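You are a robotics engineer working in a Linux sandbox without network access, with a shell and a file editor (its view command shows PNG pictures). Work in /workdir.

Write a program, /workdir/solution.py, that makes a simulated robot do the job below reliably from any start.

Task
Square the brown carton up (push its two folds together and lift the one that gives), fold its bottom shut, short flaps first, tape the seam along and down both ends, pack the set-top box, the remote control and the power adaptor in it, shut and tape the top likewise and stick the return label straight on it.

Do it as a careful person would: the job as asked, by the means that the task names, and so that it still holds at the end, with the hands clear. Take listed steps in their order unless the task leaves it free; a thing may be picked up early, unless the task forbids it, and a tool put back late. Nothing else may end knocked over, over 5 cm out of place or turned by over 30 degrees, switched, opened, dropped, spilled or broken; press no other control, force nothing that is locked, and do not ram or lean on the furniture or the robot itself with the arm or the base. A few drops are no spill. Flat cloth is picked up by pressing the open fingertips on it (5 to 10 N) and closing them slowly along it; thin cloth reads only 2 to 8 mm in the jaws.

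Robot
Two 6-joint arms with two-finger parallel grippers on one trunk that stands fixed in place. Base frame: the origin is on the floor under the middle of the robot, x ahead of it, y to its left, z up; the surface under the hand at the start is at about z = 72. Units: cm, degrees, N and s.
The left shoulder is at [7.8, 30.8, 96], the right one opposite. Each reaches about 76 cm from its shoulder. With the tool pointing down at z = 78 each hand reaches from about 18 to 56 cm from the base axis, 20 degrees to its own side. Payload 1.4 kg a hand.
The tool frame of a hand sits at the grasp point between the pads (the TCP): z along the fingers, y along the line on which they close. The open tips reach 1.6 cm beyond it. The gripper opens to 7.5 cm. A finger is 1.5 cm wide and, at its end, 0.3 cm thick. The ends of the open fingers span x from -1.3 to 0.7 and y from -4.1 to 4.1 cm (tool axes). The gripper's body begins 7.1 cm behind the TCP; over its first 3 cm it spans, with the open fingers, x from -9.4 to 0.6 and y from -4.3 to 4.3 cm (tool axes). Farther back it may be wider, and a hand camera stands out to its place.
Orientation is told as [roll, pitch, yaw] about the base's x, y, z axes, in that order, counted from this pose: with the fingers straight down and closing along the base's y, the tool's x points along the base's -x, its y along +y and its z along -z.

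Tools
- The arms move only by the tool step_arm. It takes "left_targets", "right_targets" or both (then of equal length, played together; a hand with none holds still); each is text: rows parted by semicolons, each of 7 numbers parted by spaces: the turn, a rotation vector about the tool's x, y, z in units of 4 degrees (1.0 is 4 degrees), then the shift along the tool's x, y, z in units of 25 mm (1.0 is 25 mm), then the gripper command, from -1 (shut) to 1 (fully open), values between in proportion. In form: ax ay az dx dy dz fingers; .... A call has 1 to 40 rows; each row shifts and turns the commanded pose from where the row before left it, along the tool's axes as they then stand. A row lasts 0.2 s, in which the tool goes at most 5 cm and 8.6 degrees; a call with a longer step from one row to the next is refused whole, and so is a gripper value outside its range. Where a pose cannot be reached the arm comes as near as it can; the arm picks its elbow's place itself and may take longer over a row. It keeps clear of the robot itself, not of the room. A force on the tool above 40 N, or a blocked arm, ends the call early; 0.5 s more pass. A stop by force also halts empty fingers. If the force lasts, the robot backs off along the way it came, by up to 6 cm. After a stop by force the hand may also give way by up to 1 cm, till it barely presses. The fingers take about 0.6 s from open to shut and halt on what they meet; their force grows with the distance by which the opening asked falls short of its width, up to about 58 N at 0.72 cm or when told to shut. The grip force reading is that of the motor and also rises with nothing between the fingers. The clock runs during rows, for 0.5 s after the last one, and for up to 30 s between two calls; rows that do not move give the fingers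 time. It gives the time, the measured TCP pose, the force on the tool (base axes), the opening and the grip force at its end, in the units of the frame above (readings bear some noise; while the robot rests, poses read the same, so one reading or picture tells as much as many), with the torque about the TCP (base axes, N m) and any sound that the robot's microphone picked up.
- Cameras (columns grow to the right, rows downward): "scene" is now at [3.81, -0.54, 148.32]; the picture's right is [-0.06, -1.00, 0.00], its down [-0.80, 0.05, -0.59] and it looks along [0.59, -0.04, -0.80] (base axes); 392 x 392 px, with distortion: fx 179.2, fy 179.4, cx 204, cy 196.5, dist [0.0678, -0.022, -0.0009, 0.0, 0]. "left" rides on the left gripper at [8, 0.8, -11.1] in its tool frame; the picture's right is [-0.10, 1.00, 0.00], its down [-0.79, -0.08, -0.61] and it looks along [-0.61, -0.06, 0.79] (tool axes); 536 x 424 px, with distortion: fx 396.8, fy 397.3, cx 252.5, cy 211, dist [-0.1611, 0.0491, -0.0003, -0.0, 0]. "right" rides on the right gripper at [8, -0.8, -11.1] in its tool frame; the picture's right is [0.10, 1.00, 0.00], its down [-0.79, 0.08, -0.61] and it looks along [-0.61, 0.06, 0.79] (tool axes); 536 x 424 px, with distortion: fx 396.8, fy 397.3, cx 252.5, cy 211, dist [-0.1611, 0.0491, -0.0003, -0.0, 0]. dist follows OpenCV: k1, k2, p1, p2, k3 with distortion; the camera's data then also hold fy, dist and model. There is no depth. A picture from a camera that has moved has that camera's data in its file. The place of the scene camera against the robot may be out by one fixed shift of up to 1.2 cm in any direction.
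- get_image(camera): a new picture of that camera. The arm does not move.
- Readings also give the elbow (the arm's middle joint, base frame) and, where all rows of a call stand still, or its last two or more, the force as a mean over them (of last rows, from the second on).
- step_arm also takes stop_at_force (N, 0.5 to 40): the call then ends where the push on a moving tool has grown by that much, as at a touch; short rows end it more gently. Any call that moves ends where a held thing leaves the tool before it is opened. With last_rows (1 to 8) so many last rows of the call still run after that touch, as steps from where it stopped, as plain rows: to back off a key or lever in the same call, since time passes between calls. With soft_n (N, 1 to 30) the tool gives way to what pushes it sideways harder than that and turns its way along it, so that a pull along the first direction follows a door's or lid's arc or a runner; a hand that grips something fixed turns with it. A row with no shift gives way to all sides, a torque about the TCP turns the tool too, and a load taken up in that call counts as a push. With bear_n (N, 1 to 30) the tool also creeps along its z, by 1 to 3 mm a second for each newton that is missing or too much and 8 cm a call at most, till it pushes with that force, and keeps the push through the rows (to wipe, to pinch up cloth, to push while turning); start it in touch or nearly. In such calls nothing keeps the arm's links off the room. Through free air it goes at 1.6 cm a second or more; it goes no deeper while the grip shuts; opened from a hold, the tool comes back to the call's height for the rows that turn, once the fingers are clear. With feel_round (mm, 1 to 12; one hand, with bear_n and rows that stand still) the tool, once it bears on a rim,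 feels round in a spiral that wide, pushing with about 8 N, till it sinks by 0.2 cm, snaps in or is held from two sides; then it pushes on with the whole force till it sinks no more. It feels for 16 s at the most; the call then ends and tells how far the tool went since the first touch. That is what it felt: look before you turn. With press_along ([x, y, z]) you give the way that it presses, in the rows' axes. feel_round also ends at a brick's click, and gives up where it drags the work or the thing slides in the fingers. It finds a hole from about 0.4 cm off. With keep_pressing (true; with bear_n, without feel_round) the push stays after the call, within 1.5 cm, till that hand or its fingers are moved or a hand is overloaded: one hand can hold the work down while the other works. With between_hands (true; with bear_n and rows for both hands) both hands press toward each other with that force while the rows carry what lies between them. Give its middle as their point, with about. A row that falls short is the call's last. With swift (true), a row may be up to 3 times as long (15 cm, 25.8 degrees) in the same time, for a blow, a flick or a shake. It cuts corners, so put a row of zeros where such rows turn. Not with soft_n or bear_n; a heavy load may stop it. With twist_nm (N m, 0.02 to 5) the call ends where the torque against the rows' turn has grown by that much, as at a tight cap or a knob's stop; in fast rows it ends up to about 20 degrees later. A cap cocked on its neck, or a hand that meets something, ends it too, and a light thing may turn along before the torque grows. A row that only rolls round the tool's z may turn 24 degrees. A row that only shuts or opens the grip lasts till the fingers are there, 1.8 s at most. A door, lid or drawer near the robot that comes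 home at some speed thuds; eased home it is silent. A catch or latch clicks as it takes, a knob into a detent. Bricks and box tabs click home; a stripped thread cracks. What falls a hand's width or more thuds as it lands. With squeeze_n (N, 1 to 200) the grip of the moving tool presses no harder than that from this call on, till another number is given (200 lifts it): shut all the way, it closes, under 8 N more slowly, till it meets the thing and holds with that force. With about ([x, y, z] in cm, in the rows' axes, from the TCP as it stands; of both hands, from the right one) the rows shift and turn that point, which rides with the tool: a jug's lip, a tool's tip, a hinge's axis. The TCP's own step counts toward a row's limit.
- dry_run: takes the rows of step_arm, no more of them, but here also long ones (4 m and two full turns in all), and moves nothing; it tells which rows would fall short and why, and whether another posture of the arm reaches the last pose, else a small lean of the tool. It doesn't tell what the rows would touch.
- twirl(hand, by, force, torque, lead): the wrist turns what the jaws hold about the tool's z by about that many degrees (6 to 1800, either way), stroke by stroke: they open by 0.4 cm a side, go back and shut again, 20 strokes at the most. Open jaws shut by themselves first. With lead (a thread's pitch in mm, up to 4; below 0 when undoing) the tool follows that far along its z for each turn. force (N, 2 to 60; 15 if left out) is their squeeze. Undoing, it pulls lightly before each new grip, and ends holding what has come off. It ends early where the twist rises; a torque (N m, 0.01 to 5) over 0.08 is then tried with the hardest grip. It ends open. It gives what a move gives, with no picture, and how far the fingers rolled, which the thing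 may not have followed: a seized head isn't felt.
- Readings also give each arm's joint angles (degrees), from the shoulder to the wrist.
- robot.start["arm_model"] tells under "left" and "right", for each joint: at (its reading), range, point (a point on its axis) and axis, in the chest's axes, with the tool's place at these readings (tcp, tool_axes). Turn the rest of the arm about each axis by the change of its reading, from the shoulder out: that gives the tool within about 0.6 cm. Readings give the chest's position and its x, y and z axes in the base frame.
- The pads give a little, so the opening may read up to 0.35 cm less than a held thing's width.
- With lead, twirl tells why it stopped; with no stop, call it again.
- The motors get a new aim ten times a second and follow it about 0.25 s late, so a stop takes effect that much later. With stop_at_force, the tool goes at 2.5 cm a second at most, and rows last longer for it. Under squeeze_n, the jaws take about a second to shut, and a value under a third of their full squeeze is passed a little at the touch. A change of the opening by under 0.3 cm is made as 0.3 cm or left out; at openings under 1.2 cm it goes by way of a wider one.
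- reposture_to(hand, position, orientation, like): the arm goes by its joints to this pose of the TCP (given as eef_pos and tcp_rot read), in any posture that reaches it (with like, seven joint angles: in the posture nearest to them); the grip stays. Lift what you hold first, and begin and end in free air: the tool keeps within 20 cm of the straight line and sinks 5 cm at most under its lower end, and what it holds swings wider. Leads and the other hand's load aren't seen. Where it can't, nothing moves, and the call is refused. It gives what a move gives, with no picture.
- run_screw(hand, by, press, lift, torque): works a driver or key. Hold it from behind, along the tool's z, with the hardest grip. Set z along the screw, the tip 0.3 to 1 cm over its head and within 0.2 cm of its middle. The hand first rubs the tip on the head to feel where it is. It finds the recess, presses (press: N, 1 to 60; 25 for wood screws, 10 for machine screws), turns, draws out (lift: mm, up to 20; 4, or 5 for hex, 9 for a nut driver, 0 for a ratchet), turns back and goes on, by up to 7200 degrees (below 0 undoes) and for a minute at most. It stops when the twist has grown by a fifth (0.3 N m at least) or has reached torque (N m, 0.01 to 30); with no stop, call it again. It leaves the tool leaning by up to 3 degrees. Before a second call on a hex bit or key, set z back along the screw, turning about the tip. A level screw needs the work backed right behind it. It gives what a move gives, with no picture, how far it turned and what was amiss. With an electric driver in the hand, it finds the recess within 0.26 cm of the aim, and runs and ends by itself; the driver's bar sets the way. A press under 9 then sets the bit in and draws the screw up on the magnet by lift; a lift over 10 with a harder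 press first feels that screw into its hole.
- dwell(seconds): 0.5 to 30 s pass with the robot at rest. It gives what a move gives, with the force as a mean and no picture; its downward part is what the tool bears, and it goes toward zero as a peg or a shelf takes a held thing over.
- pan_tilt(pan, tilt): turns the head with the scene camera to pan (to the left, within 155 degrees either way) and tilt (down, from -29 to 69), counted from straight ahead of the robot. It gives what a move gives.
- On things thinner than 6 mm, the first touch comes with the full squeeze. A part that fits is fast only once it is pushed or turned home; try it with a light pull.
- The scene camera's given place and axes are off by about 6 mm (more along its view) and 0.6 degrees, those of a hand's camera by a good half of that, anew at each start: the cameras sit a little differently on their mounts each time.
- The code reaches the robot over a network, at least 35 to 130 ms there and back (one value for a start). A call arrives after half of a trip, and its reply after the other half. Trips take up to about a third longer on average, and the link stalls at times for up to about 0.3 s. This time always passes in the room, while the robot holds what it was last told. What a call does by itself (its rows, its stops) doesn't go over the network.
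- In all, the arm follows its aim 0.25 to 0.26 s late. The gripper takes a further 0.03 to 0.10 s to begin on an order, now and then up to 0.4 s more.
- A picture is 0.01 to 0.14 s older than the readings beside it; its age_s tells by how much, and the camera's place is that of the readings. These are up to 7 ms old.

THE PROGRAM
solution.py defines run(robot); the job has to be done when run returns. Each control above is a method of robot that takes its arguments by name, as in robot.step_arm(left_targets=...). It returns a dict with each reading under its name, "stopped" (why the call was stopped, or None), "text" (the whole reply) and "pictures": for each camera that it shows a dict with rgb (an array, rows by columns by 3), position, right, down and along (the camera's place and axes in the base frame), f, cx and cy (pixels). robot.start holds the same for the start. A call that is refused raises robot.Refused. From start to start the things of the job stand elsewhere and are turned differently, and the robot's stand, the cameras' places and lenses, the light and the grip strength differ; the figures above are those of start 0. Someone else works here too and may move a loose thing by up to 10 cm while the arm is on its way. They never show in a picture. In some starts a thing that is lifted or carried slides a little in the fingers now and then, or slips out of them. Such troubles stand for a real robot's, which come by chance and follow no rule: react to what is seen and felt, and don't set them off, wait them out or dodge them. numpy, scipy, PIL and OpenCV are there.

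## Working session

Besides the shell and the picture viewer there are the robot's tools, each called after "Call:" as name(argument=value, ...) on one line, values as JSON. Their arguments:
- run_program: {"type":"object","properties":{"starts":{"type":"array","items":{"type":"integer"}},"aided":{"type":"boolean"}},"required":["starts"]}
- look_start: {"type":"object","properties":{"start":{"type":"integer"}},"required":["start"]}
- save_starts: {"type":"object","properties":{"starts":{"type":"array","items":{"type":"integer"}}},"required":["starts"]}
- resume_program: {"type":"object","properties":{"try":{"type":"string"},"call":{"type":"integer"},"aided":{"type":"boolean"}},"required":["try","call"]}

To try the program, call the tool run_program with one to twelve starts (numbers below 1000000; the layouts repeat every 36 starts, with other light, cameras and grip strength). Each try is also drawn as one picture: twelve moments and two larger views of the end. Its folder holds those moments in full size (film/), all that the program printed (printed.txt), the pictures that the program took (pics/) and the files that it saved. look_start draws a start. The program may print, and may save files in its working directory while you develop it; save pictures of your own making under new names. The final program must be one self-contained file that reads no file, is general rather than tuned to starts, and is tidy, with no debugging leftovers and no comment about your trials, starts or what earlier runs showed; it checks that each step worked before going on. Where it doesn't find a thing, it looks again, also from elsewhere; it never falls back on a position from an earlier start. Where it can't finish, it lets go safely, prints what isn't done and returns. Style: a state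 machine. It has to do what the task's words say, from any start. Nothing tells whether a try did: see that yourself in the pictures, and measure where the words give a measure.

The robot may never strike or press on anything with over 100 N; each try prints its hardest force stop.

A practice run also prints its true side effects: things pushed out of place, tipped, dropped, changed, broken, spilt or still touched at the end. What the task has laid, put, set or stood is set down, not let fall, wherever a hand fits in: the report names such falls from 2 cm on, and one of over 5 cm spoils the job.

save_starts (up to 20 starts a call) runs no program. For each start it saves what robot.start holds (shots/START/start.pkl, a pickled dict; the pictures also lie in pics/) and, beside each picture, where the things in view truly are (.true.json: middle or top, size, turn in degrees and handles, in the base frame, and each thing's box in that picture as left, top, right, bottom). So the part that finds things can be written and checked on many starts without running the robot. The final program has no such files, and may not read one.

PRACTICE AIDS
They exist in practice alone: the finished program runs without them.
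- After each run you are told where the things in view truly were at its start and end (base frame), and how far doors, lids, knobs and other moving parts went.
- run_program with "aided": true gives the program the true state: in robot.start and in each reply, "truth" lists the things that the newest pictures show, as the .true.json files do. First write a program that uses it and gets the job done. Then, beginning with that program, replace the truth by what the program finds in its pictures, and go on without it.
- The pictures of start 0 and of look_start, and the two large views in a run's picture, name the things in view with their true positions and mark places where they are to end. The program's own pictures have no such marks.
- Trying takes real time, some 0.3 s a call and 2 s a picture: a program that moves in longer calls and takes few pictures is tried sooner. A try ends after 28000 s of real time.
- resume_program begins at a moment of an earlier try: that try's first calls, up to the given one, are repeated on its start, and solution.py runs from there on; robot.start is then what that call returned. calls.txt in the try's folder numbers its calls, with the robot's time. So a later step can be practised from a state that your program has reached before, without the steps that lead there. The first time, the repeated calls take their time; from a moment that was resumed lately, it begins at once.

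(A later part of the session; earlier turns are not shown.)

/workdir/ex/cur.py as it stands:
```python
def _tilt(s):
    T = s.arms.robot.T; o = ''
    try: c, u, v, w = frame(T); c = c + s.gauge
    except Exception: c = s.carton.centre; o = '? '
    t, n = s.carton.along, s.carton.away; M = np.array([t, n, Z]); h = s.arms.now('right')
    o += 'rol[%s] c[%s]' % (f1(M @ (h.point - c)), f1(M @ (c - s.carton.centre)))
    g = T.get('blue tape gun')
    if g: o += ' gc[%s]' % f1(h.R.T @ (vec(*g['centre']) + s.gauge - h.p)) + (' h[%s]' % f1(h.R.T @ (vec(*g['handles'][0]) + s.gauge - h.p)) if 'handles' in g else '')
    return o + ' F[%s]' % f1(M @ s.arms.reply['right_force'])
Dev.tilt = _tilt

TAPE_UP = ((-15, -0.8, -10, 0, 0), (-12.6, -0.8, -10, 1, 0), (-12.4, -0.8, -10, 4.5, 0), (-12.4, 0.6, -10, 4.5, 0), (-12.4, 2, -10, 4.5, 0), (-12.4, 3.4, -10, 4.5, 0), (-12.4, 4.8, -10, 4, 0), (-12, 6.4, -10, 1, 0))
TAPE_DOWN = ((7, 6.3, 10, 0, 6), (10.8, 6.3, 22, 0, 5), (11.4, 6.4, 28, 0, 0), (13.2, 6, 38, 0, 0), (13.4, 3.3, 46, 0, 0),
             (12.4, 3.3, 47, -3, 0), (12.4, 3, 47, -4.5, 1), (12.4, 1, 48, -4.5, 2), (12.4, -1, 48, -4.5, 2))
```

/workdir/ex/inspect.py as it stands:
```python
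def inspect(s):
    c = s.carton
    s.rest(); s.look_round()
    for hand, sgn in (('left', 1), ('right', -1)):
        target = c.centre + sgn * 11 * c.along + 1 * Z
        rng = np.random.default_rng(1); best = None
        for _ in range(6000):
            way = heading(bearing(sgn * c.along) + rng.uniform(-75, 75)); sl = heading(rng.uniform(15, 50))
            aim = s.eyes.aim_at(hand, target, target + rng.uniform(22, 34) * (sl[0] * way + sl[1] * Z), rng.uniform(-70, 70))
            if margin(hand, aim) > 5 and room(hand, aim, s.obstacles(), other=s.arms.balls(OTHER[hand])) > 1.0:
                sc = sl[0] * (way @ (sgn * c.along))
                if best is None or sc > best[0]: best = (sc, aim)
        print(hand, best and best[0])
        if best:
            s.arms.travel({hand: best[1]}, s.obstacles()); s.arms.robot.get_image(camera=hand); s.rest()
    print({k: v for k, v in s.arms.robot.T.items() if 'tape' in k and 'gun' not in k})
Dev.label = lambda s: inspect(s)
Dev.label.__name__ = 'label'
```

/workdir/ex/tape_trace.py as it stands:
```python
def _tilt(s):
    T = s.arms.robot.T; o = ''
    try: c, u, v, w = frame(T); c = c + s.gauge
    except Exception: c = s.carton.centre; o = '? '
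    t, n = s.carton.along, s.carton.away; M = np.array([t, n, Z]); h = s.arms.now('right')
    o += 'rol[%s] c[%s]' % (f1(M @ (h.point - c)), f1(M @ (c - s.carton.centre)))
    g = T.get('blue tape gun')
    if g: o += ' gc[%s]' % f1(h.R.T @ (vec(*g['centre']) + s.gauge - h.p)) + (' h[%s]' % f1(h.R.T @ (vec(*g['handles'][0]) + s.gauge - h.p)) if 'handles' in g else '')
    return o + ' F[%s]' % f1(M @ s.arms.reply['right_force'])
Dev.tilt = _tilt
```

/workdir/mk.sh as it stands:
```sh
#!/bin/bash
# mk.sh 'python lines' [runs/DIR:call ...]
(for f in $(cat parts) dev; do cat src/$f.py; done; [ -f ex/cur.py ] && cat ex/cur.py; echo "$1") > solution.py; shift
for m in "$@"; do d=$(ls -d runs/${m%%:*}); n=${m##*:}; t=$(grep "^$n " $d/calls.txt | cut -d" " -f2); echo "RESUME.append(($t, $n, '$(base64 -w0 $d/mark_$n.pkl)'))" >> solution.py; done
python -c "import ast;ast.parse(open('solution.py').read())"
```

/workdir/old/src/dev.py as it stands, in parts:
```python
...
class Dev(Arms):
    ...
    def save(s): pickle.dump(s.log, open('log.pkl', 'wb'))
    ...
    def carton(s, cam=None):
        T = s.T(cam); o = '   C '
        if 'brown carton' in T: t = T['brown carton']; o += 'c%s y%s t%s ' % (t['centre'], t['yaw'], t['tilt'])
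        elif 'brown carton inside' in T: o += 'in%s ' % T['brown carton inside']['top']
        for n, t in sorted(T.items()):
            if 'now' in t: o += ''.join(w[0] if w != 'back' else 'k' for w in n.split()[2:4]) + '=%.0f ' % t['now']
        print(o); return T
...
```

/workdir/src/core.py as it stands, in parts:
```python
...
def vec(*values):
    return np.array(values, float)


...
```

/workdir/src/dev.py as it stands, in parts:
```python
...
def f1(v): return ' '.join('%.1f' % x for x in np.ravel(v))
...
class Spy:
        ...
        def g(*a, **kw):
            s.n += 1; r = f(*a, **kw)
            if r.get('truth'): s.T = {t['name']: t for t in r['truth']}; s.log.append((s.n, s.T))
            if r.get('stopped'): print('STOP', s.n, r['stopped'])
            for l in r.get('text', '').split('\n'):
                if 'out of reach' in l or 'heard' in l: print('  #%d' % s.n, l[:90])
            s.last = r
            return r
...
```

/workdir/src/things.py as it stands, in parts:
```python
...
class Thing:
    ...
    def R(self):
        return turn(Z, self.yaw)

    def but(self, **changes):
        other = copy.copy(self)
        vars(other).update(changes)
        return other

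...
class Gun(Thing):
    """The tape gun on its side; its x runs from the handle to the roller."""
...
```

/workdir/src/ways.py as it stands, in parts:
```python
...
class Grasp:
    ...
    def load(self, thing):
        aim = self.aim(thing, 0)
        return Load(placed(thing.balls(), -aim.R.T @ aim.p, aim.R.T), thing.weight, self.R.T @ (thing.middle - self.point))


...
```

Call:
resume_program(try="070_start14", call=436, aided=true)

```text
start 14: the program ran to its end; ended at 850 s after 90 calls; force stops 0; side effects: none; picture: runs/072_start14/film.png
truly, at the start (base frame, cm): brown carton middle [41.0, -13.4, 72.2], turned -88.0 degrees; set-top box middle [30.5, 11.8, 73.4], turned 117.0 degrees; brown carton inside top [36.8, -13.5, 79.8], turned -88.0 degrees; remote control middle [44.9, 20.1, 73.0], turned 17.0 degrees; power adaptor middle [47.5, 6.9, 73.5], turned 150.0 degrees; return label middle [62.3, 10.9, 79.5], turned -73.0 degrees; brown carton front bottom flap middle [32.3, -13.7, 72.2], turned to 0.0 degrees (shut 90.0, open 0.0); brown carton left bottom flap middle [32.6, -10.2, 72.8], turned to 0.0 degrees (shut 90.0, open 0.0); brown carton left wall middle [40.8, -9.9, 72.8], turned to 2.0 degrees (shut 90.0, open 0.0); brown carton back bottom flap middle [32.9, -28.7, 73.1], turned to 0.0 degrees (shut 90.0, open 0.0); brown carton back wall middle [41.6, -28.4, 73.1], turned to 178.0 degrees (shut 90.0, open 0.0); brown carton front top flap middle [49.6, -13.0, 72.2], turned to 0.0 degrees (shut 90.0, open 0.0); brown carton left top flap middle [49.1, -9.5, 72.8], turned to 0.0 degrees (shut 90.0, open 0.0); brown carton back top flap middle [50.2, -28.0, 73.1], turned to 0.0 degrees (shut 90.0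, open 0.0); blue tape gun middle [51.7, -46.1, 74.9], turned -2.0 degrees; label feeder middle [65.4, 11.8, 75.7], turned -73.0 degrees
truly, at the end (base frame, cm): brown carton middle [53.5, -2.9, 77.0], turned -57.0 degrees; set-top box middle [45.8, -10.3, 74.1], turned 126.0 degrees; power adaptor middle [45.1, -8.6, 77.0], turned 123.0 degrees; return label middle [62.3, 10.9, 79.5], turned -73.0 degrees; blue tape gun middle [34.4, -52.1, 74.9], turned 27.0 degrees
truly, parts that move: brown carton front bottom flap turns from 90 (shut) to 0 (open) degrees: 0 at the start, 0 to 90.1 on the way, 90 at the end; brown carton left bottom flap turns from 90 (shut) to 0 (open) degrees: 0 at the start, 0 to 89.8 on the way, 89.7 at the end; brown carton left wall turns from 90 (shut) to 0 (open) degrees: 2 at the start, 2 to 88.7 on the way, 88.7 at the end; brown carton back bottom flap turns from 90 (shut) to 0 (open) degrees: 0 at the start, 0 to 90 on the way, 90 at the end; brown carton back wall turns from 90 (shut) to 0 (open) degrees: 178 at the start, 91.3 to 178 on the way, 91.3 at the end; brown carton front top flap turns from 90 (shut) to 0 (open) degrees: 0 at the start, 0 to 90.3 on the way, 90.3 at the end; brown carton left top flap turns from 90 (shut) to 0 (open) degrees: 0 at the start, -1.4 to 149.1 on the way, 90.4 at the end; brown carton back top flap turns from 90 (shut) to 0 (open) degrees: 0 at the start, -0.5 to 90.4 on the way, 90 at the end
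] c[-0.3 -0.3 -0.2] gc[5.3 -2.0 0.5] h[-3.7 -0.3 -2.1] F[-8.9 1.9 -7.2]
  #467 heard: rip
    rol[-12.4 0.5 3.2] c[-0.3 -0.3 -0.2] gc[5.2 -1.9 0.5] h[-3.8 -0.2 -2.1] F[-5.2 -0.2 -7.7]
    rol[-12.4 0.6 4.5] c[-0.3 -0.3 -0.2] gc[5.3 -1.9 0.6] h[-3.7 -0.3 -2.0] F[-6.2 2.1 -5.9]
    rol[-11.3 0.5 6.3] c[-0.3 -0.3 -0.2] gc[5.4 -1.8 0.6] h[-3.6 -0.1 -2.0] F[-1.1 0.6 -5.5]
    rol[-10.8 0.6 6.6] c[-0.3 -0.3 -0.2] gc[5.4 -1.6 0.6] h[-3.6 -0.1 -2.1] F[-7.1 4.6 -2.9]
  #475 heard: rip
    rol[-10.3 0.6 6.3] c[-0.3 -0.3 -0.2] gc[5.3 -1.7 0.6] h[-3.8 -0.1 -2.0] F[-5.1 2.2 0.2]
    rol[-10.3 0.6 6.2] c[-0.3 -0.3 -0.2] gc[5.2 -1.6 0.6] h[-3.8 -0.0 -2.1] F[-5.7 3.4 2.5]
  #479 heard: rip, rip, rip
    rol[0.6 0.6 6.2] c[-0.3 -0.3 -0.2] gc[5.2 -1.6 0.6] h[-3.8 0.0 -2.0] F[-2.9 2.2 1.9]
  #485 heard: rip, rip
    rol[6.7 0.5 6.3] c[-0.3 -0.3 -0.2] gc[5.2 -1.7 0.5] h[-3.8 0.1 -2.1] F[-2.9 1.8 4.1]
  #487 heard: rip, rip
    rol[10.7 0.6 6.3] c[-0.3 -0.3 -0.2] gc[5.2 -1.6 0.6] h[-3.8 0.1 -2.0] F[-1.2 -1.8 1.8]
    rol[12.0 0.1 5.8] c[-0.3 -0.3 -0.2] gc[5.4 -1.5 0.5] h[-3.6 0.2 -2.1] F[-1.0 -3.6 -4.2]
    rol[13.5 -0.0 5.3] c[-0.3 -0.3 -0.2] gc[5.4 -1.4 0.6] h[-3.6 0.2 -2.0] F[-2.8 -3.7 -3.4]
    rol[13.7 0.1 2.8] c[-0.3 -0.3 -0.2] gc[5.4 -1.5 0.6] h[-3.6 0.2 -2.0] F[-0.1 0.1 -0.3]
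    rol[12.2 -0.4 2.9] c[-0.3 -0.3 -0.2] gc[5.1 -1.3 0.5] h[-3.9 0.4 -2.1] F[4.4 -1.0 -1.8]
  #497 heard: rip
    rol[12.2 -0.4 2.3] c[-0.3 -0.3 -0.2] gc[5.0 -1.2 0.6] h[-3.9 0.4 -2.2] F[6.4 0.2 -1.0]
  #499 heard: rip, snap, rip
    rol[12.2 -0.8 -0.3] c[-0.3 -0.3 -0.2] gc[5.1 -1.3 0.6] h[-3.9 0.3 -2.1] F[4.2 0.3 -0.6]
    rol[12.2 -0.8 -2.2] c[-0.3 -0.3 -0.2] gc[5.2 -1.3 0.6] h[-3.9 0.3 -2.2] F[3.7 -0.1 -0.1]
    rol[12.3 -0.1 -1.3] c[-0.3 -0.3 -0.2] gc[5.1 -1.3 0.7] h[-3.8 0.4 -2.1] F[6.1 2.2 -5.8]
    rol[12.6 0.6 -0.6] c[-0.3 -0.3 -0.2] gc[5.1 -1.2 0.6] h[-3.8 0.3 -2.2] F[8.1 3.6 -4.3]
    rol[12.9 1.2 0.0] c[-0.3 -0.3 -0.2] gc[5.1 -1.2 0.6] h[-3.9 0.4 -2.1] F[6.7 5.1 -5.1]
    rol[13.2 1.8 0.6] c[-0.3 -0.4 -0.2] gc[5.1 -1.2 0.5] h[-3.9 0.3 -2.1] F[7.3 1.2 -2.2]
    rol[14.1 0.2 -0.9] c[-0.3 -0.4 -0.2] gc[5.5 -1.5 0.5] h[-3.6 0.1 -2.0] F[-2.9 -3.8 -3.7]
    rol[16.0 0.1 -0.4] c[-0.3 -0.4 -0.2] gc[5.4 -1.5 0.6] h[-3.6 0.1 -2.1] F[-2.9 -3.6 -3.7]
  #515 right hand out of reach, approached as far as the arm can: row 9 (row 9: the arm would mee
tape: an arm was stopped
  #516 left hand out of reach, approached as far as the arm can: row 4 (row 4: the arm would meet
  #517 heard: snap
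436 tape: ?
```

```bash
cd /workdir && head -12 runs/072_start14/printed.txt | cut -c1-140; grep -n "heard" runs/059_start14/printed.txt runs/060_start14/printed.txt runs/058_start14/printed.txt | head -20; ls runs/072_start14/pics | tail -40 | tr '\n' ' '
```

```text
    rol[-12.8 0.5 -0.7] c[-0.3 -0.3 -0.2] gc[5.3 -1.7 0.7] h[-3.7 -0.1 -2.0] F[-8.0 4.0 -4.3]
  #461 heard: rip
    rol[-12.4 0.5 -0.7] c[-0.3 -0.3 -0.2] gc[5.3 -2.0 0.6] h[-3.7 -0.3 -2.1] F[-10.5 4.5 -7.0]
  #463 heard: snap, rip
    rol[-12.4 0.4 0.5] c[-0.3 -0.3 -0.2] gc[5.2 -2.0 0.5] h[-3.8 -0.2 -2.1] F[-2.9 -1.8 -6.8]
    rol[-12.4 0.5 1.8] c[-0.3 -0.3 -0.2] gc[5.3 -2.0 0.5] h[-3.7 -0.3 -2.1] F[-8.9 1.9 -7.2]
  #467 heard: rip
    rol[-12.4 0.5 3.2] c[-0.3 -0.3 -0.2] gc[5.2 -1.9 0.5] h[-3.8 -0.2 -2.1] F[-5.2 -0.2 -7.7]
    rol[-12.4 0.6 4.5] c[-0.3 -0.3 -0.2] gc[5.3 -1.9 0.6] h[-3.7 -0.3 -2.0] F[-6.2 2.1 -5.9]
    rol[-11.3 0.5 6.3] c[-0.3 -0.3 -0.2] gc[5.4 -1.8 0.6] h[-3.6 -0.1 -2.0] F[-1.1 0.6 -5.5]
    rol[-10.8 0.6 6.6] c[-0.3 -0.3 -0.2] gc[5.4 -1.6 0.6] h[-3.6 -0.1 -2.1] F[-7.1 4.6 -2.9]
  #475 heard: rip
runs/059_start14/printed.txt:2:  #173 heard: rip
runs/059_start14/printed.txt:4:  #175 heard: rip
runs/059_start14/printed.txt:9:  #183 heard: rip, rip, rip
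runs/059_start14/printed.txt:11:  #188 heard: rip, rip
runs/059_start14/printed.txt:13:  #190 heard: rip, rip
runs/059_start14/printed.txt:19:  #200 heard: rip
runs/059_start14/printed.txt:22:  #204 heard: snap
runs/060_start14/printed.txt:6:  #170 heard: rip
runs/060_start14/printed.txt:8:  #171 heard: rip, rip, rip, rip
runs/060_start14/printed.txt:12:  #175 heard: rip, rip, rip
runs/060_start14/printed.txt:13:  #176 heard: rip
runs/060_start14/printed.txt:16:  #178 heard: snap
runs/058_start14/printed.txt:22:  #169 heard: rip, rip, rip, rip, rip, rip
runs/058_start14/printed.txt:27:  #173 heard: rip, rip, rip
runs/058_start14/printed.txt:28:  #174 heard: rip, rip
runs/058_start14/printed.txt:31:  #176 heard: snap
530_scene.json 530_scene.png 532_scene.json 532_scene.png 534_scene.json 534_scene.png 536_scene.json 536_scene.png 538_scene.json 538_scene.png 544_scene.json 544_scene.png 546_scene.json 546_scene.png 548_scene.json 548_scene.png 550_scene.json 550_scene.png 552_scene.json 552_scene.png 554_scene.json 554_scene.png 556_scene.json 556_scene.png 558_scene.json 558_scene.png 560_scene.json 560_scene.png 562_scene.json 562_scene.png 564_scene.json 564_scene.png 566_scene.json 566_scene.png 568_scene.json 568_scene.png 570_scene.json 570_scene.png 572_scene.json 572_scene.png 
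```

View /workdir/runs/072_start14/film.png

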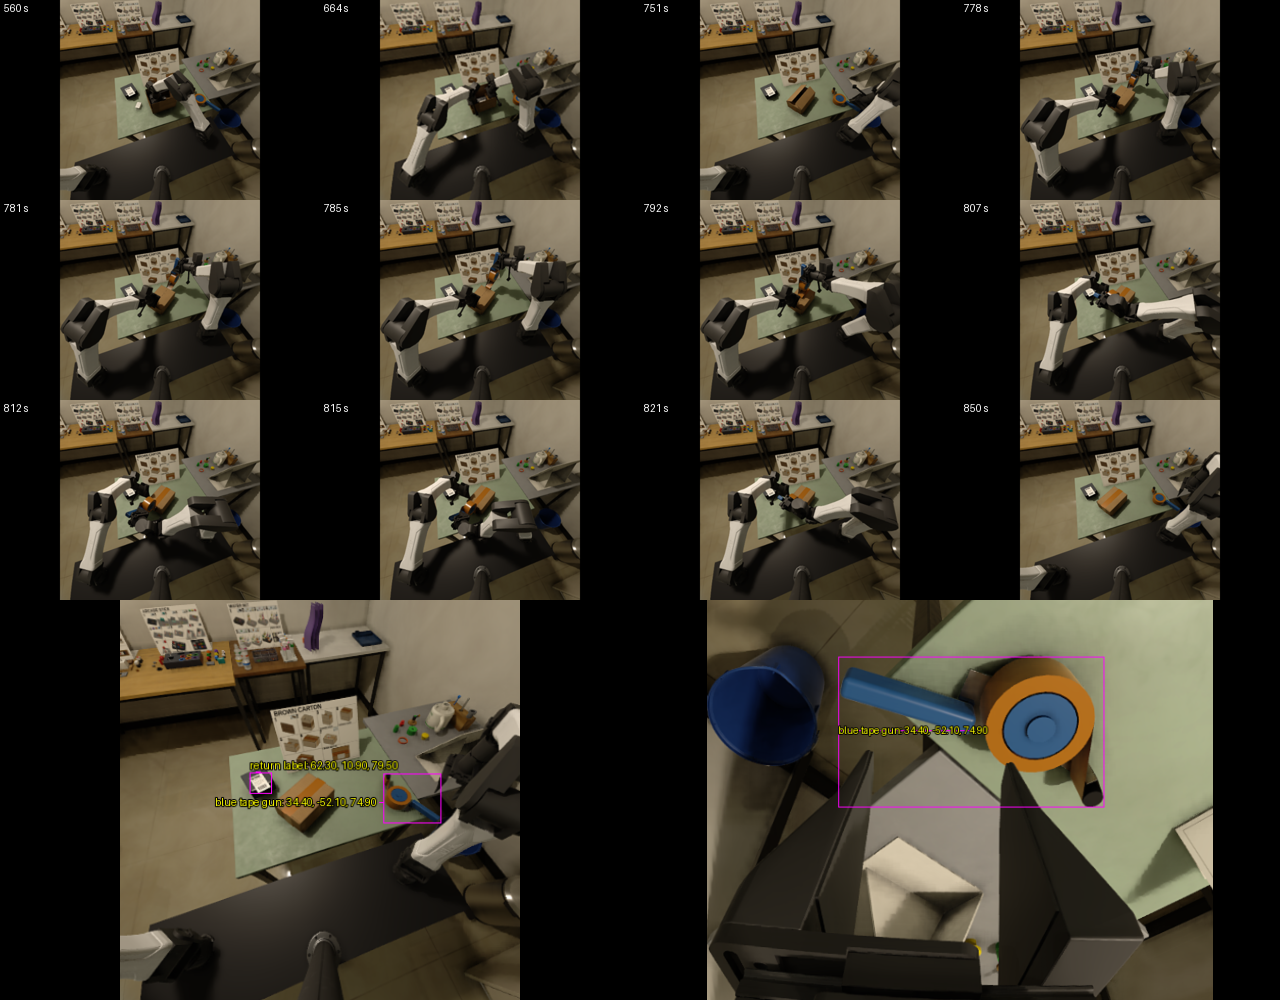

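```bash
cd /workdir && cp ex/inspect.py ex/cur.py && sed -i 's/Dev.label/Dev.tape/; s/.label.$/"tape"/' ex/cur.py && tail -3 ex/cur.py && ./mk.sh "" 070_start14:436
```

```text
    print({k: v for k, v in s.arms.robot.T.items() if 'tape' in k and 'gun' not in k})
Dev.tape = lambda s: inspect(s)
Dev.tape.__name__ = "tape"
```

Call:
resume_program(try="070_start14", call=436, aided=true)

```text
start 14: the program ran to its end; ended at 770 s after 8 calls; force stops 0; side effects: none; picture: runs/073_start14/film.png
truly, at the start (base frame, cm): brown carton middle [41.0, -13.4, 72.2], turned -88.0 degrees; set-top box middle [30.5, 11.8, 73.4], turned 117.0 degrees; brown carton inside top [36.8, -13.5, 79.8], turned -88.0 degrees; remote control middle [44.9, 20.1, 73.0], turned 17.0 degrees; power adaptor middle [47.5, 6.9, 73.5], turned 150.0 degrees; return label middle [62.3, 10.9, 79.5], turned -73.0 degrees; brown carton front bottom flap middle [32.3, -13.7, 72.2], turned to 0.0 degrees (shut 90.0, open 0.0); brown carton left bottom flap middle [32.6, -10.2, 72.8], turned to 0.0 degrees (shut 90.0, open 0.0); brown carton left wall middle [40.8, -9.9, 72.8], turned to 2.0 degrees (shut 90.0, open 0.0); brown carton back bottom flap middle [32.9, -28.7, 73.1], turned to 0.0 degrees (shut 90.0, open 0.0); brown carton back wall middle [41.6, -28.4, 73.1], turned to 178.0 degrees (shut 90.0, open 0.0); brown carton front top flap middle [49.6, -13.0, 72.2], turned to 0.0 degrees (shut 90.0, open 0.0); brown carton left top flap middle [49.1, -9.5, 72.8], turned to 0.0 degrees (shut 90.0, open 0.0); brown carton back top flap middle [50.2, -28.0, 73.1], turned to 0.0 degrees (shut 90.0, open 0.0); blue tape gun middle [51.7, -46.1, 74.9], turned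 -2.0 degrees; label feeder middle [65.4, 11.8, 75.7], turned -73.0 degrees
truly, at the end (base frame, cm): brown carton middle [52.3, -10.4, 77.0], turned -53.0 degrees; remote control middle [48.9, -12.4, 73.7], turned 126.0 degrees; return label middle [62.3, 10.9, 79.5], turned -73.0 degrees; blue tape gun middle [33.6, -52.0, 74.9], turned 28.0 degrees; brown carton back top flap middle [42.7, -18.1, 84.1], turned to 53.2 degrees (shut 90.0, open 0.0); brown carton back wall middle [40.3, -19.9, 77.0], turned to 91.3 degrees (shut 90.0, open 0.0); brown carton right top flap middle [50.7, -21.0, 81.5], turned to 88.1 degrees (shut 90.0, open 0.0); brown carton right wall middle [53.1, -24.0, 77.0], turned to 88.7 degrees (shut 90.0, open 0.0); brown carton back bottom flap middle [43.3, -17.6, 72.2], turned to 90.0 degrees (shut 90.0, open 0.0)
truly, parts that move: brown carton front bottom flap turns from 90 (shut) to 0 (open) degrees: 0 at the start, 0 to 90 on the way, 90 at the end; brown carton left bottom flap turns from 90 (shut) to 0 (open) degrees: 0 at the start, 0 to 89.7 on the way, 89.7 at the end; brown carton left wall turns from 90 (shut) to 0 (open) degrees: 2 at the start, 2 to 88.7 on the way, 88.7 at the end; brown carton back bottom flap turns from 90 (shut) to 0 (open) degrees: 0 at the start, 0 to 90 on the way, 90 at the end; brown carton back wall turns from 90 (shut) to 0 (open) degrees: 178 at the start, 91.3 to 178 on the way, 91.3 at the end; brown carton front top flap turns from 90 (shut) to 0 (open) degrees: 0 at the start, 0 to 53.3 on the way, 53.3 at the end; brown carton left top flap turns from 90 (shut) to 0 (open) degrees: 0 at the start, 0 to 90.5 on the way, 90.5 at the end; brown carton back top flap turns from 90 (shut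) to 0 (open) degrees: 0 at the start, 0 to 53.2 on the way, 53.2 at the end
left 0.9647448285827157
right 0.7269362956259098
{}
436 tape: T3 @46,-15,128 e[-0.3 0.6 0.2 0.4] w89/90 f-,88,-,53
```

```bash
cd /workdir && cat > last2.py <<'E'
import sys,glob
from PIL import Image
run=sorted(glob.glob('runs/*'))[-1] if len(sys.argv)<3 else glob.glob('runs/'+sys.argv[2]+'*')[0]
n=int(sys.argv[1]) if len(sys.argv)>1 else 2
fs=sorted(glob.glob(run+'/pics/*.png'),key=lambda f:int(f.split('/')[-1].split('_')[0]))
fs=[f for f in fs if 'scene' not in f][-n:]
print(fs)
im=Image.new('RGB',(536*min(n,3),424*((n+2)//3)))
for i,f in enumerate(fs): im.paste(Image.open(f).rotate(180),(536*(i%3),424*(i//3)))
im.save('v/a.png')
E
python last2.py 2
```

```text
['runs/073_start14/pics/499_left.png', 'runs/073_start14/pics/502_right.png']
```

View /workdir/v/a.png

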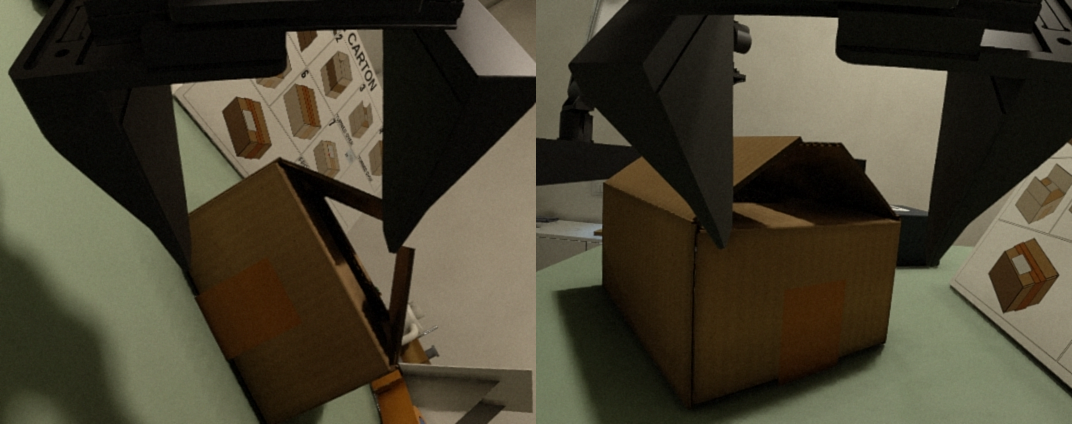

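```bash
cd /workdir && grep -l "leaflet" ex/*.py; python - <<'E'
import glob,json
best=[]
for f in glob.glob('runs/0[0-3]*/pics/*_left.json')+glob.glob('runs/0[0-3]*/pics/*_right.json')+glob.glob('pics/*.json'):
    try: j=json.load(open(f))
    except: continue
    import numpy as np
    if 'position' not in j: continue
    p=np.array(j['position']); a=np.array(j['along'])
    if a[0]>0.6 and p[0]>35: best.append((p[0]*a[0],f,p.round(0),a.round(2)))
for b in sorted(best,key=lambda b:-b[0])[:8]: print(b)
E
ls v | head -40
```

```text
ex/d1.py
(np.float64(53.644374000000006), 'runs/004_start4/pics/009_right.json', array([ 58.,  -1., 102.]), array([ 0.92,  0.  , -0.39]))
(np.float64(52.5192), 'runs/004_start4/pics/012_right.json', array([ 59., -14., 101.]), array([ 0.89, -0.  , -0.46]))
(np.float64(50.67224), 'runs/005_start4/pics/006_right.json', array([ 52., -24., 108.]), array([ 0.98,  0.  , -0.2 ]))
(np.float64(49.81174), 'runs/004_start4/pics/014_right.json', array([ 57., -18., 103.]), array([ 0.88,  0.11, -0.46]))
(np.float64(47.63176), 'runs/005_start4/pics/008_right.json', array([ 50., -28., 108.]), array([ 0.96,  0.09, -0.27]))
(np.float64(47.011152), 'runs/005_start4/pics/011_right.json', array([ 49., -28., 108.]), array([ 0.95,  0.1 , -0.29]))
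(np.float64(46.536891000000004), 'runs/004_start4/pics/007_right.json', array([ 53.,  -5., 104.]), array([ 0.88,  0.01, -0.47]))
(np.float64(45.79755), 'runs/004_start4/pics/017_right.json', array([ 63., -20., 105.]), array([ 0.72,  0.06, -0.69]))
a.png
b.png
c.png
f0.png
f1.png
f10.png
f11.png
f12.png
f13.png
f14.png
f15.png
f16.png
f17.png
f18.png
f19.png
f2.png
f20.png
f21.png
f22.png
f23.png
f24.png
f25.png
f26.png
f27.png
f28.png
f29.png
f3.png
f30.png
f31.png
f32.png
f33.png
f4.png
f5.png
f6.png
f7.png
f8.png
f9.png
m.png
s0.png
```

```bash
cd /workdir && python - <<'E'
from PIL import Image
fs=['runs/005_start4/pics/006_right.png','runs/005_start4/pics/008_right.png','runs/004_start4/pics/012_right.png','runs/004_start4/pics/014_right.png']
im=Image.new('RGB',(536*2,424*2))
for i,f in enumerate(fs): im.paste(Image.open(f),(536*(i%2),424*(i//2)))
im.save('v/a.png')
E
```

```text
(no output)
```

View /workdir/v/a.png

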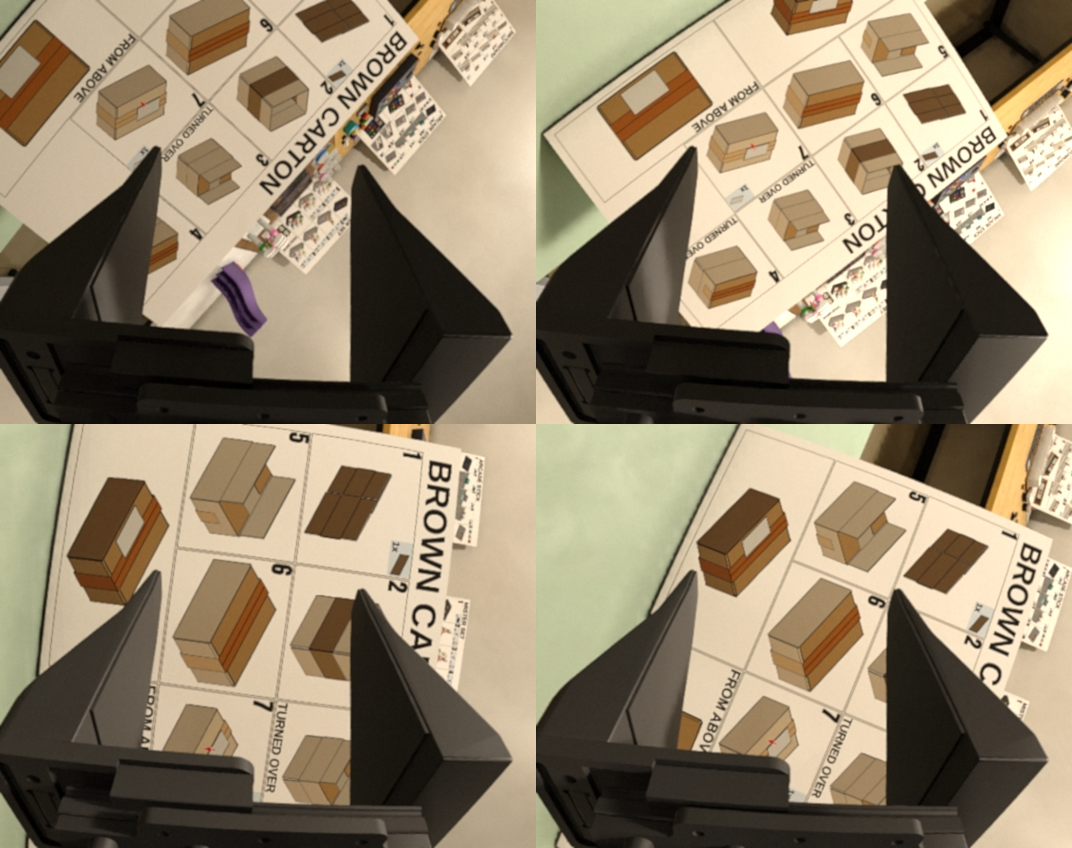

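```bash
cd /workdir && python - <<'E'
from PIL import Image
a=Image.open('runs/004_start4/pics/012_right.png').crop((50,0,330,280)).rotate(90).resize((840,840),Image.LANCZOS)
b=Image.open('runs/005_start4/pics/008_right.png').crop((40,0,320,280)).rotate(150,Image.BICUBIC).resize((840,840),Image.LANCZOS)
im=Image.new('RGB',(1680,840)); im.paste(a,(0,0)); im.paste(b,(840,0)); im.save('v/a.png')
E
```

```text
(no output)
```

View /workdir/v/a.png

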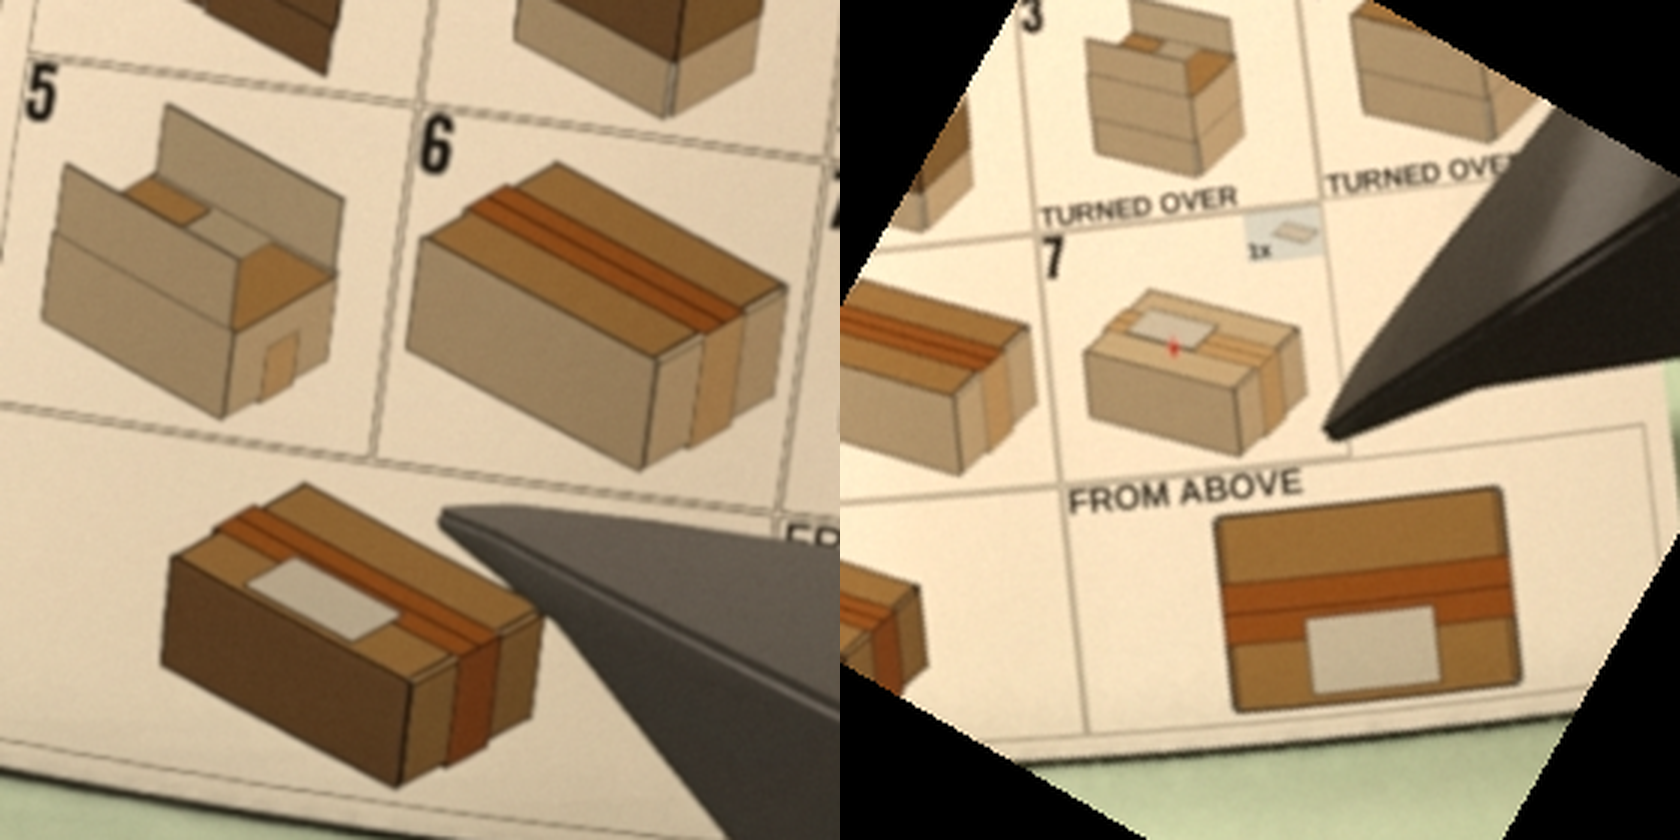

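```bash
cd /workdir && cut -c1-120 runs/059_start14/printed.txt | head -30; grep -n "^TAPE" -A1 runs/059_start14/solution.py | head -20; grep -n "snap" runs/0[0-5]*/printed.txt | cut -c1-150 | head -30
```

```text
    rol[-12.4 0.4 0.1] c[-0.4 -0.4 -0.0] gc[5.2 -2.0 0.6] h[-3.8 -0.3 -2.0] F[-11.9 2.9 -4.3]
  #173 heard: rip
    rol[-12.4 0.4 4.3] c[-0.4 -0.4 -0.0] gc[5.2 -1.9 0.5] h[-3.8 -0.3 -2.2] F[-3.4 -0.5 -7.5]
  #175 heard: rip
    rol[-11.8 0.2 6.0] c[-0.4 -0.4 -0.0] gc[5.2 -1.7 0.5] h[-3.8 -0.1 -2.1] F[-1.7 1.3 -5.2]
    rol[-11.1 0.4 6.4] c[-0.4 -0.4 -0.0] gc[5.3 -1.6 0.6] h[-3.7 -0.1 -2.1] F[-5.9 3.4 -1.4]
    rol[-10.3 0.3 6.2] c[-0.4 -0.4 -0.0] gc[5.3 -1.6 0.5] h[-3.8 -0.1 -2.1] F[-7.2 2.9 0.9]
    rol[-10.3 0.3 6.1] c[-0.4 -0.4 -0.0] gc[5.1 -1.5 0.5] h[-3.9 -0.0 -2.1] F[-4.6 1.5 2.3]
  #183 heard: rip, rip, rip
    rol[0.6 0.2 6.1] c[-0.4 -0.4 -0.0] gc[5.1 -1.6 0.5] h[-3.9 0.0 -2.2] F[-1.8 2.3 5.4]
  #188 heard: rip, rip
    rol[6.7 0.1 6.2] c[-0.4 -0.4 -0.0] gc[5.1 -1.6 0.5] h[-3.8 0.1 -2.1] F[-1.7 1.8 1.2]
  #190 heard: rip, rip
    rol[10.7 -0.2 6.3] c[-0.4 -0.4 -0.0] gc[5.2 -1.5 0.4] h[-3.8 0.2 -2.2] F[-0.7 -0.9 3.6]
    rol[11.5 0.4 6.8] c[-0.4 -0.4 -0.0] gc[5.2 -1.3 0.5] h[-3.8 0.4 -2.1] F[-0.4 -0.6 -3.8]
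    rol[12.7 0.1 6.4] c[-0.4 -0.4 -0.0] gc[5.2 -1.4 0.5] h[-3.8 0.3 -2.2] F[-2.5 -1.7 -1.7]
    rol[11.9 -0.0 5.6] c[-0.4 -0.4 -0.0] gc[5.1 -1.3 0.5] h[-3.9 0.3 -2.2] F[1.1 0.1 0.6]
    rol[11.6 -0.1 5.7] c[-0.4 -0.4 -0.0] gc[4.9 -1.2 0.4] h[-4.0 0.5 -2.3] F[2.5 0.9 0.0]
  #200 heard: rip
    rol[12.2 -1.2 1.1] c[-1.3 0.3 -0.0] gc[5.0 -1.3 0.6] h[-3.9 0.4 -2.3] F[2.0 0.3 -0.8]
    rol[12.2 -1.1 0.9] c[-1.3 0.3 -0.0] gc[5.0 -1.2 0.6] h[-4.0 0.4 -2.2] F[5.0 1.6 -4.5]
  #204 heard: snap
    rol[12.2 -1.0 0.9] c[-1.3 0.3 -0.0] gc[5.1 -1.2 0.5] h[-3.9 0.5 -2.2] F[5.0 2.1 -5.4]
    rol[13.5 -0.6 0.6] c[-1.3 0.3 -0.0] gc[5.3 -1.4 0.5] h[-3.7 0.4 -2.0] F[0.5 1.9 -3.4]
    rol[16.4 -0.2 0.8] c[-1.3 0.3 -0.0] gc[5.2 -1.3 0.6] h[-3.7 0.4 -2.1] F[-3.8 -5.1 -5.4]
    rol[16.3 -0.2 9.5] c[-1.3 0.3 -0.0] gc[5.2 -1.1 0.4] h[-3.8 0.6 -2.2] F[1.0 -0.4 -7.9]
146 tape: T1 @46,-16,136 e[-0.5 0.6 0.0 0.5] w88/86 f90,90,90,-
1329:TAPE_START = ((-15, 0, -10, 0, 0), (-12.4, 0, -10, 4, 0), (-12.4, 4.8, -10, 4, 0), (-12, 6.3, -10, 1, 0), (-11, 6.6, -8, 0, 0),
1330-              (-10.3, 6.3, -8, 0, 2), (-10, 6.3, -8, 0, 5), (1, 6.3, 0, 0, 6))
1331:TAPE_END = ((7, 6.3, 10, 0, 6), (10.8, 6.3, 22, 0, 5), (11, 6.3, 30, 0, 0), (12.6, 5.6, 40, 0, 0), (12.4, 4.5, 45, -2, 0),
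1332-            (12.4, 4.3, 45, -4, 0), (12.4, 0, 47, -4, 0))
1333:TAPE_CUT = ((12.4, 0, 42, -4, 0), (12.4, 0, 37, -4, 0), (12.6, 0, 37, 0, 0), (15, 0.5, 37, 0, 0), (15, 9, 30, 0, 0))
1334-
runs/031_start14/printed.txt:29:['heard: snap']
runs/033_start14/printed.txt:32:heard: snap    12.4,0: rol[11.7 -0.4 0.1] F[7.8 -4.4] c[45.4 -14.7 84.4] yaw-49 ut0 tip90 kb=90 kt=1 fb=90 ft=1 lb=90 
runs/034_start14/printed.txt:2:heard: snap    12.4,0: rol[11.6 -0.4 0.2] F[6.4 -4.5] c[45.4 -14.8 84.4] yaw-49 ut0 tip90 kb=90 kt=0 fb=90 ft=1 lb=90 l
runs/058_start14/printed.txt:31:  #176 heard: snap
runs/059_start14/printed.txt:22:  #204 heard: snap
```

```bash
cd /workdir && python - <<'E'
s=open('ex/tape_trace.py').read()
s=s.replace("return o + ' F[%s]'","gx = h.R @ Gun.TAPING.T @ X; o += ' lean%.0f' % math.degrees(math.atan2(-gx @ t, -gx[2]))\n    return o + ' F[%s]'")
s=s.replace("""    if g: o += ' gc[%s]' % f1(h.R.T @ (vec(*g['centre']) + s.gauge - h.p)) + (' h[%s]' % f1(h.R.T @ (vec(*g['handles'][0]) + s.gauge - h.p)) if 'handles' in g else '')\n""","")
open('ex/tape_trace.py','w').write(s)
s+='''
TAPE_UP = ((-15, -0.8, -10, 0, 0), (-12.6, -0.8, -10, 1, 0), (-12.4, -0.8, -10, 4.5, 0), (-12.4, 0.6, -10, 4.5, 0), (-12.4, 2, -10, 4.5, 0), (-12.4, 3.4, -10, 4.5, 0), (-12.4, 4.8, -10, 4, 0), (-12, 6.4, -10, 1, 0))
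TAPE_DOWN = ((7, 6.3, 10, 0, 6), (10.8, 6.3, 22, 0, 5), (11.4, 6.4, 28, 0, 0), (13.2, 6, 38, 0, 0), (13.4, 3.3, 46, 0, 0),
             (12.4, 3.3, 47, -3, 0), (12.4, 3, 47, -4.5, 1), (12.4, 1, 48, -4.5, 2), (12.4, -1, 48, -4.5, 2))
_ra = roller_aim
def roller_aim(carton, *a): return _ra(carton, *a).but(-5.0 * carton.away)
'''
open('ex/cur.py','w').write(s)
E
cat > short.py <<'E'
E
./mk.sh "STOP_AT=['return_gun',('tape',2)]; TRACE=(); SLOW=('tape',)" 070_start14:436
```

```text
(no output)
```

Call:
resume_program(try="070_start14", call=436, aided=true)

```text
start 14: the program ran to its end; ended at 809 s after 50 calls; force stops 0; side effects: none; picture: runs/074_start14/film.png
truly, at the start (base frame, cm): brown carton middle [41.0, -13.4, 72.2], turned -88.0 degrees; set-top box middle [30.5, 11.8, 73.4], turned 117.0 degrees; brown carton inside top [36.8, -13.5, 79.8], turned -88.0 degrees; remote control middle [44.9, 20.1, 73.0], turned 17.0 degrees; power adaptor middle [47.5, 6.9, 73.5], turned 150.0 degrees; return label middle [62.3, 10.9, 79.5], turned -73.0 degrees; brown carton front bottom flap middle [32.3, -13.7, 72.2], turned to 0.0 degrees (shut 90.0, open 0.0); brown carton left bottom flap middle [32.6, -10.2, 72.8], turned to 0.0 degrees (shut 90.0, open 0.0); brown carton left wall middle [40.8, -9.9, 72.8], turned to 2.0 degrees (shut 90.0, open 0.0); brown carton back bottom flap middle [32.9, -28.7, 73.1], turned to 0.0 degrees (shut 90.0, open 0.0); brown carton back wall middle [41.6, -28.4, 73.1], turned to 178.0 degrees (shut 90.0, open 0.0); brown carton front top flap middle [49.6, -13.0, 72.2], turned to 0.0 degrees (shut 90.0, open 0.0); brown carton left top flap middle [49.1, -9.5, 72.8], turned to 0.0 degrees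 (shut 90.0, open 0.0); brown carton back top flap middle [50.2, -28.0, 73.1], turned to 0.0 degrees (shut 90.0, open 0.0); blue tape gun middle [51.7, -46.1, 74.9], turned -2.0 degrees; label feeder middle [65.4, 11.8, 75.7], turned -73.0 degrees
truly, at the end (base frame, cm): brown carton middle [51.9, 1.7, 77.0], turned -79.0 degrees; power adaptor middle [42.0, -0.7, 77.0], turned 102.0 degrees; return label middle [62.3, 10.9, 79.5], turned -73.0 degrees; blue tape gun middle [34.1, -52.2, 74.9], turned 27.0 degrees
truly, parts that move: brown carton front bottom flap turns from 90 (shut) to 0 (open) degrees: 0 at the start, 0 to 90 on the way, 90 at the end; brown carton left bottom flap turns from 90 (shut) to 0 (open) degrees: 0 at the start, 0 to 0 on the way, 0 at the end; brown carton left wall turns from 90 (shut) to 0 (open) degrees: 2 at the start, 2 to 88.7 on the way, 88.7 at the end; brown carton back bottom flap turns from 90 (shut) to 0 (open) degrees: 0 at the start, 0 to 0 on the way, 0 at the end; brown carton back wall turns from 90 (shut) to 0 (open) degrees: 178 at the start, 91.3 to 178 on the way, 91.3 at the end; brown carton front top flap turns from 90 (shut) to 0 (open) degrees: 0 at the start, 0 to 90.3 on the way, 80 at the end; brown carton left top flap turns from 90 (shut) to 0 (open) degrees: 0 at the start, 0 to 90.5 on the way, 90.4 at the end; brown carton back top flap turns from 90 (shut) to 0 (open) degrees: 0 at the start, 0 to 90.3 on the way, 79.9 at the end
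    rol[-12.9 -4.5 -0.2] c[-0.4 -0.3 -0.2] lean-9 F[-3.3 0.5 -3.7]
    rol[-12.6 -4.5 -0.3] c[-0.4 -0.3 -0.2] lean-9 F[-5.0 1.2 -5.0]
    rol[-12.6 -4.5 1.0] c[-0.4 -0.3 -0.2] lean-9 F[-5.2 -0.4 -6.9]
    rol[-12.6 -4.5 2.4] c[-0.4 -0.3 -0.2] lean-9 F[-5.1 0.1 -6.9]
    rol[-12.6 -4.5 3.7] c[-0.4 -0.3 -0.2] lean-9 F[-7.4 0.9 -7.0]
    rol[-11.6 -4.3 6.0] c[-0.4 -0.3 -0.2] lean-10 F[0.4 -2.3 -3.4]
    rol[-9.5 -4.8 6.8] c[-0.4 -0.3 -0.2] lean-13 F[-1.8 1.3 -5.6]
tape: the tape has not stuck to the end wall
  #486 left hand out of reach, approached as far as the arm can: row 20 (row 20: joint 4 at its e
letting go: an arm was stopped on its way
436 tape: ?
```

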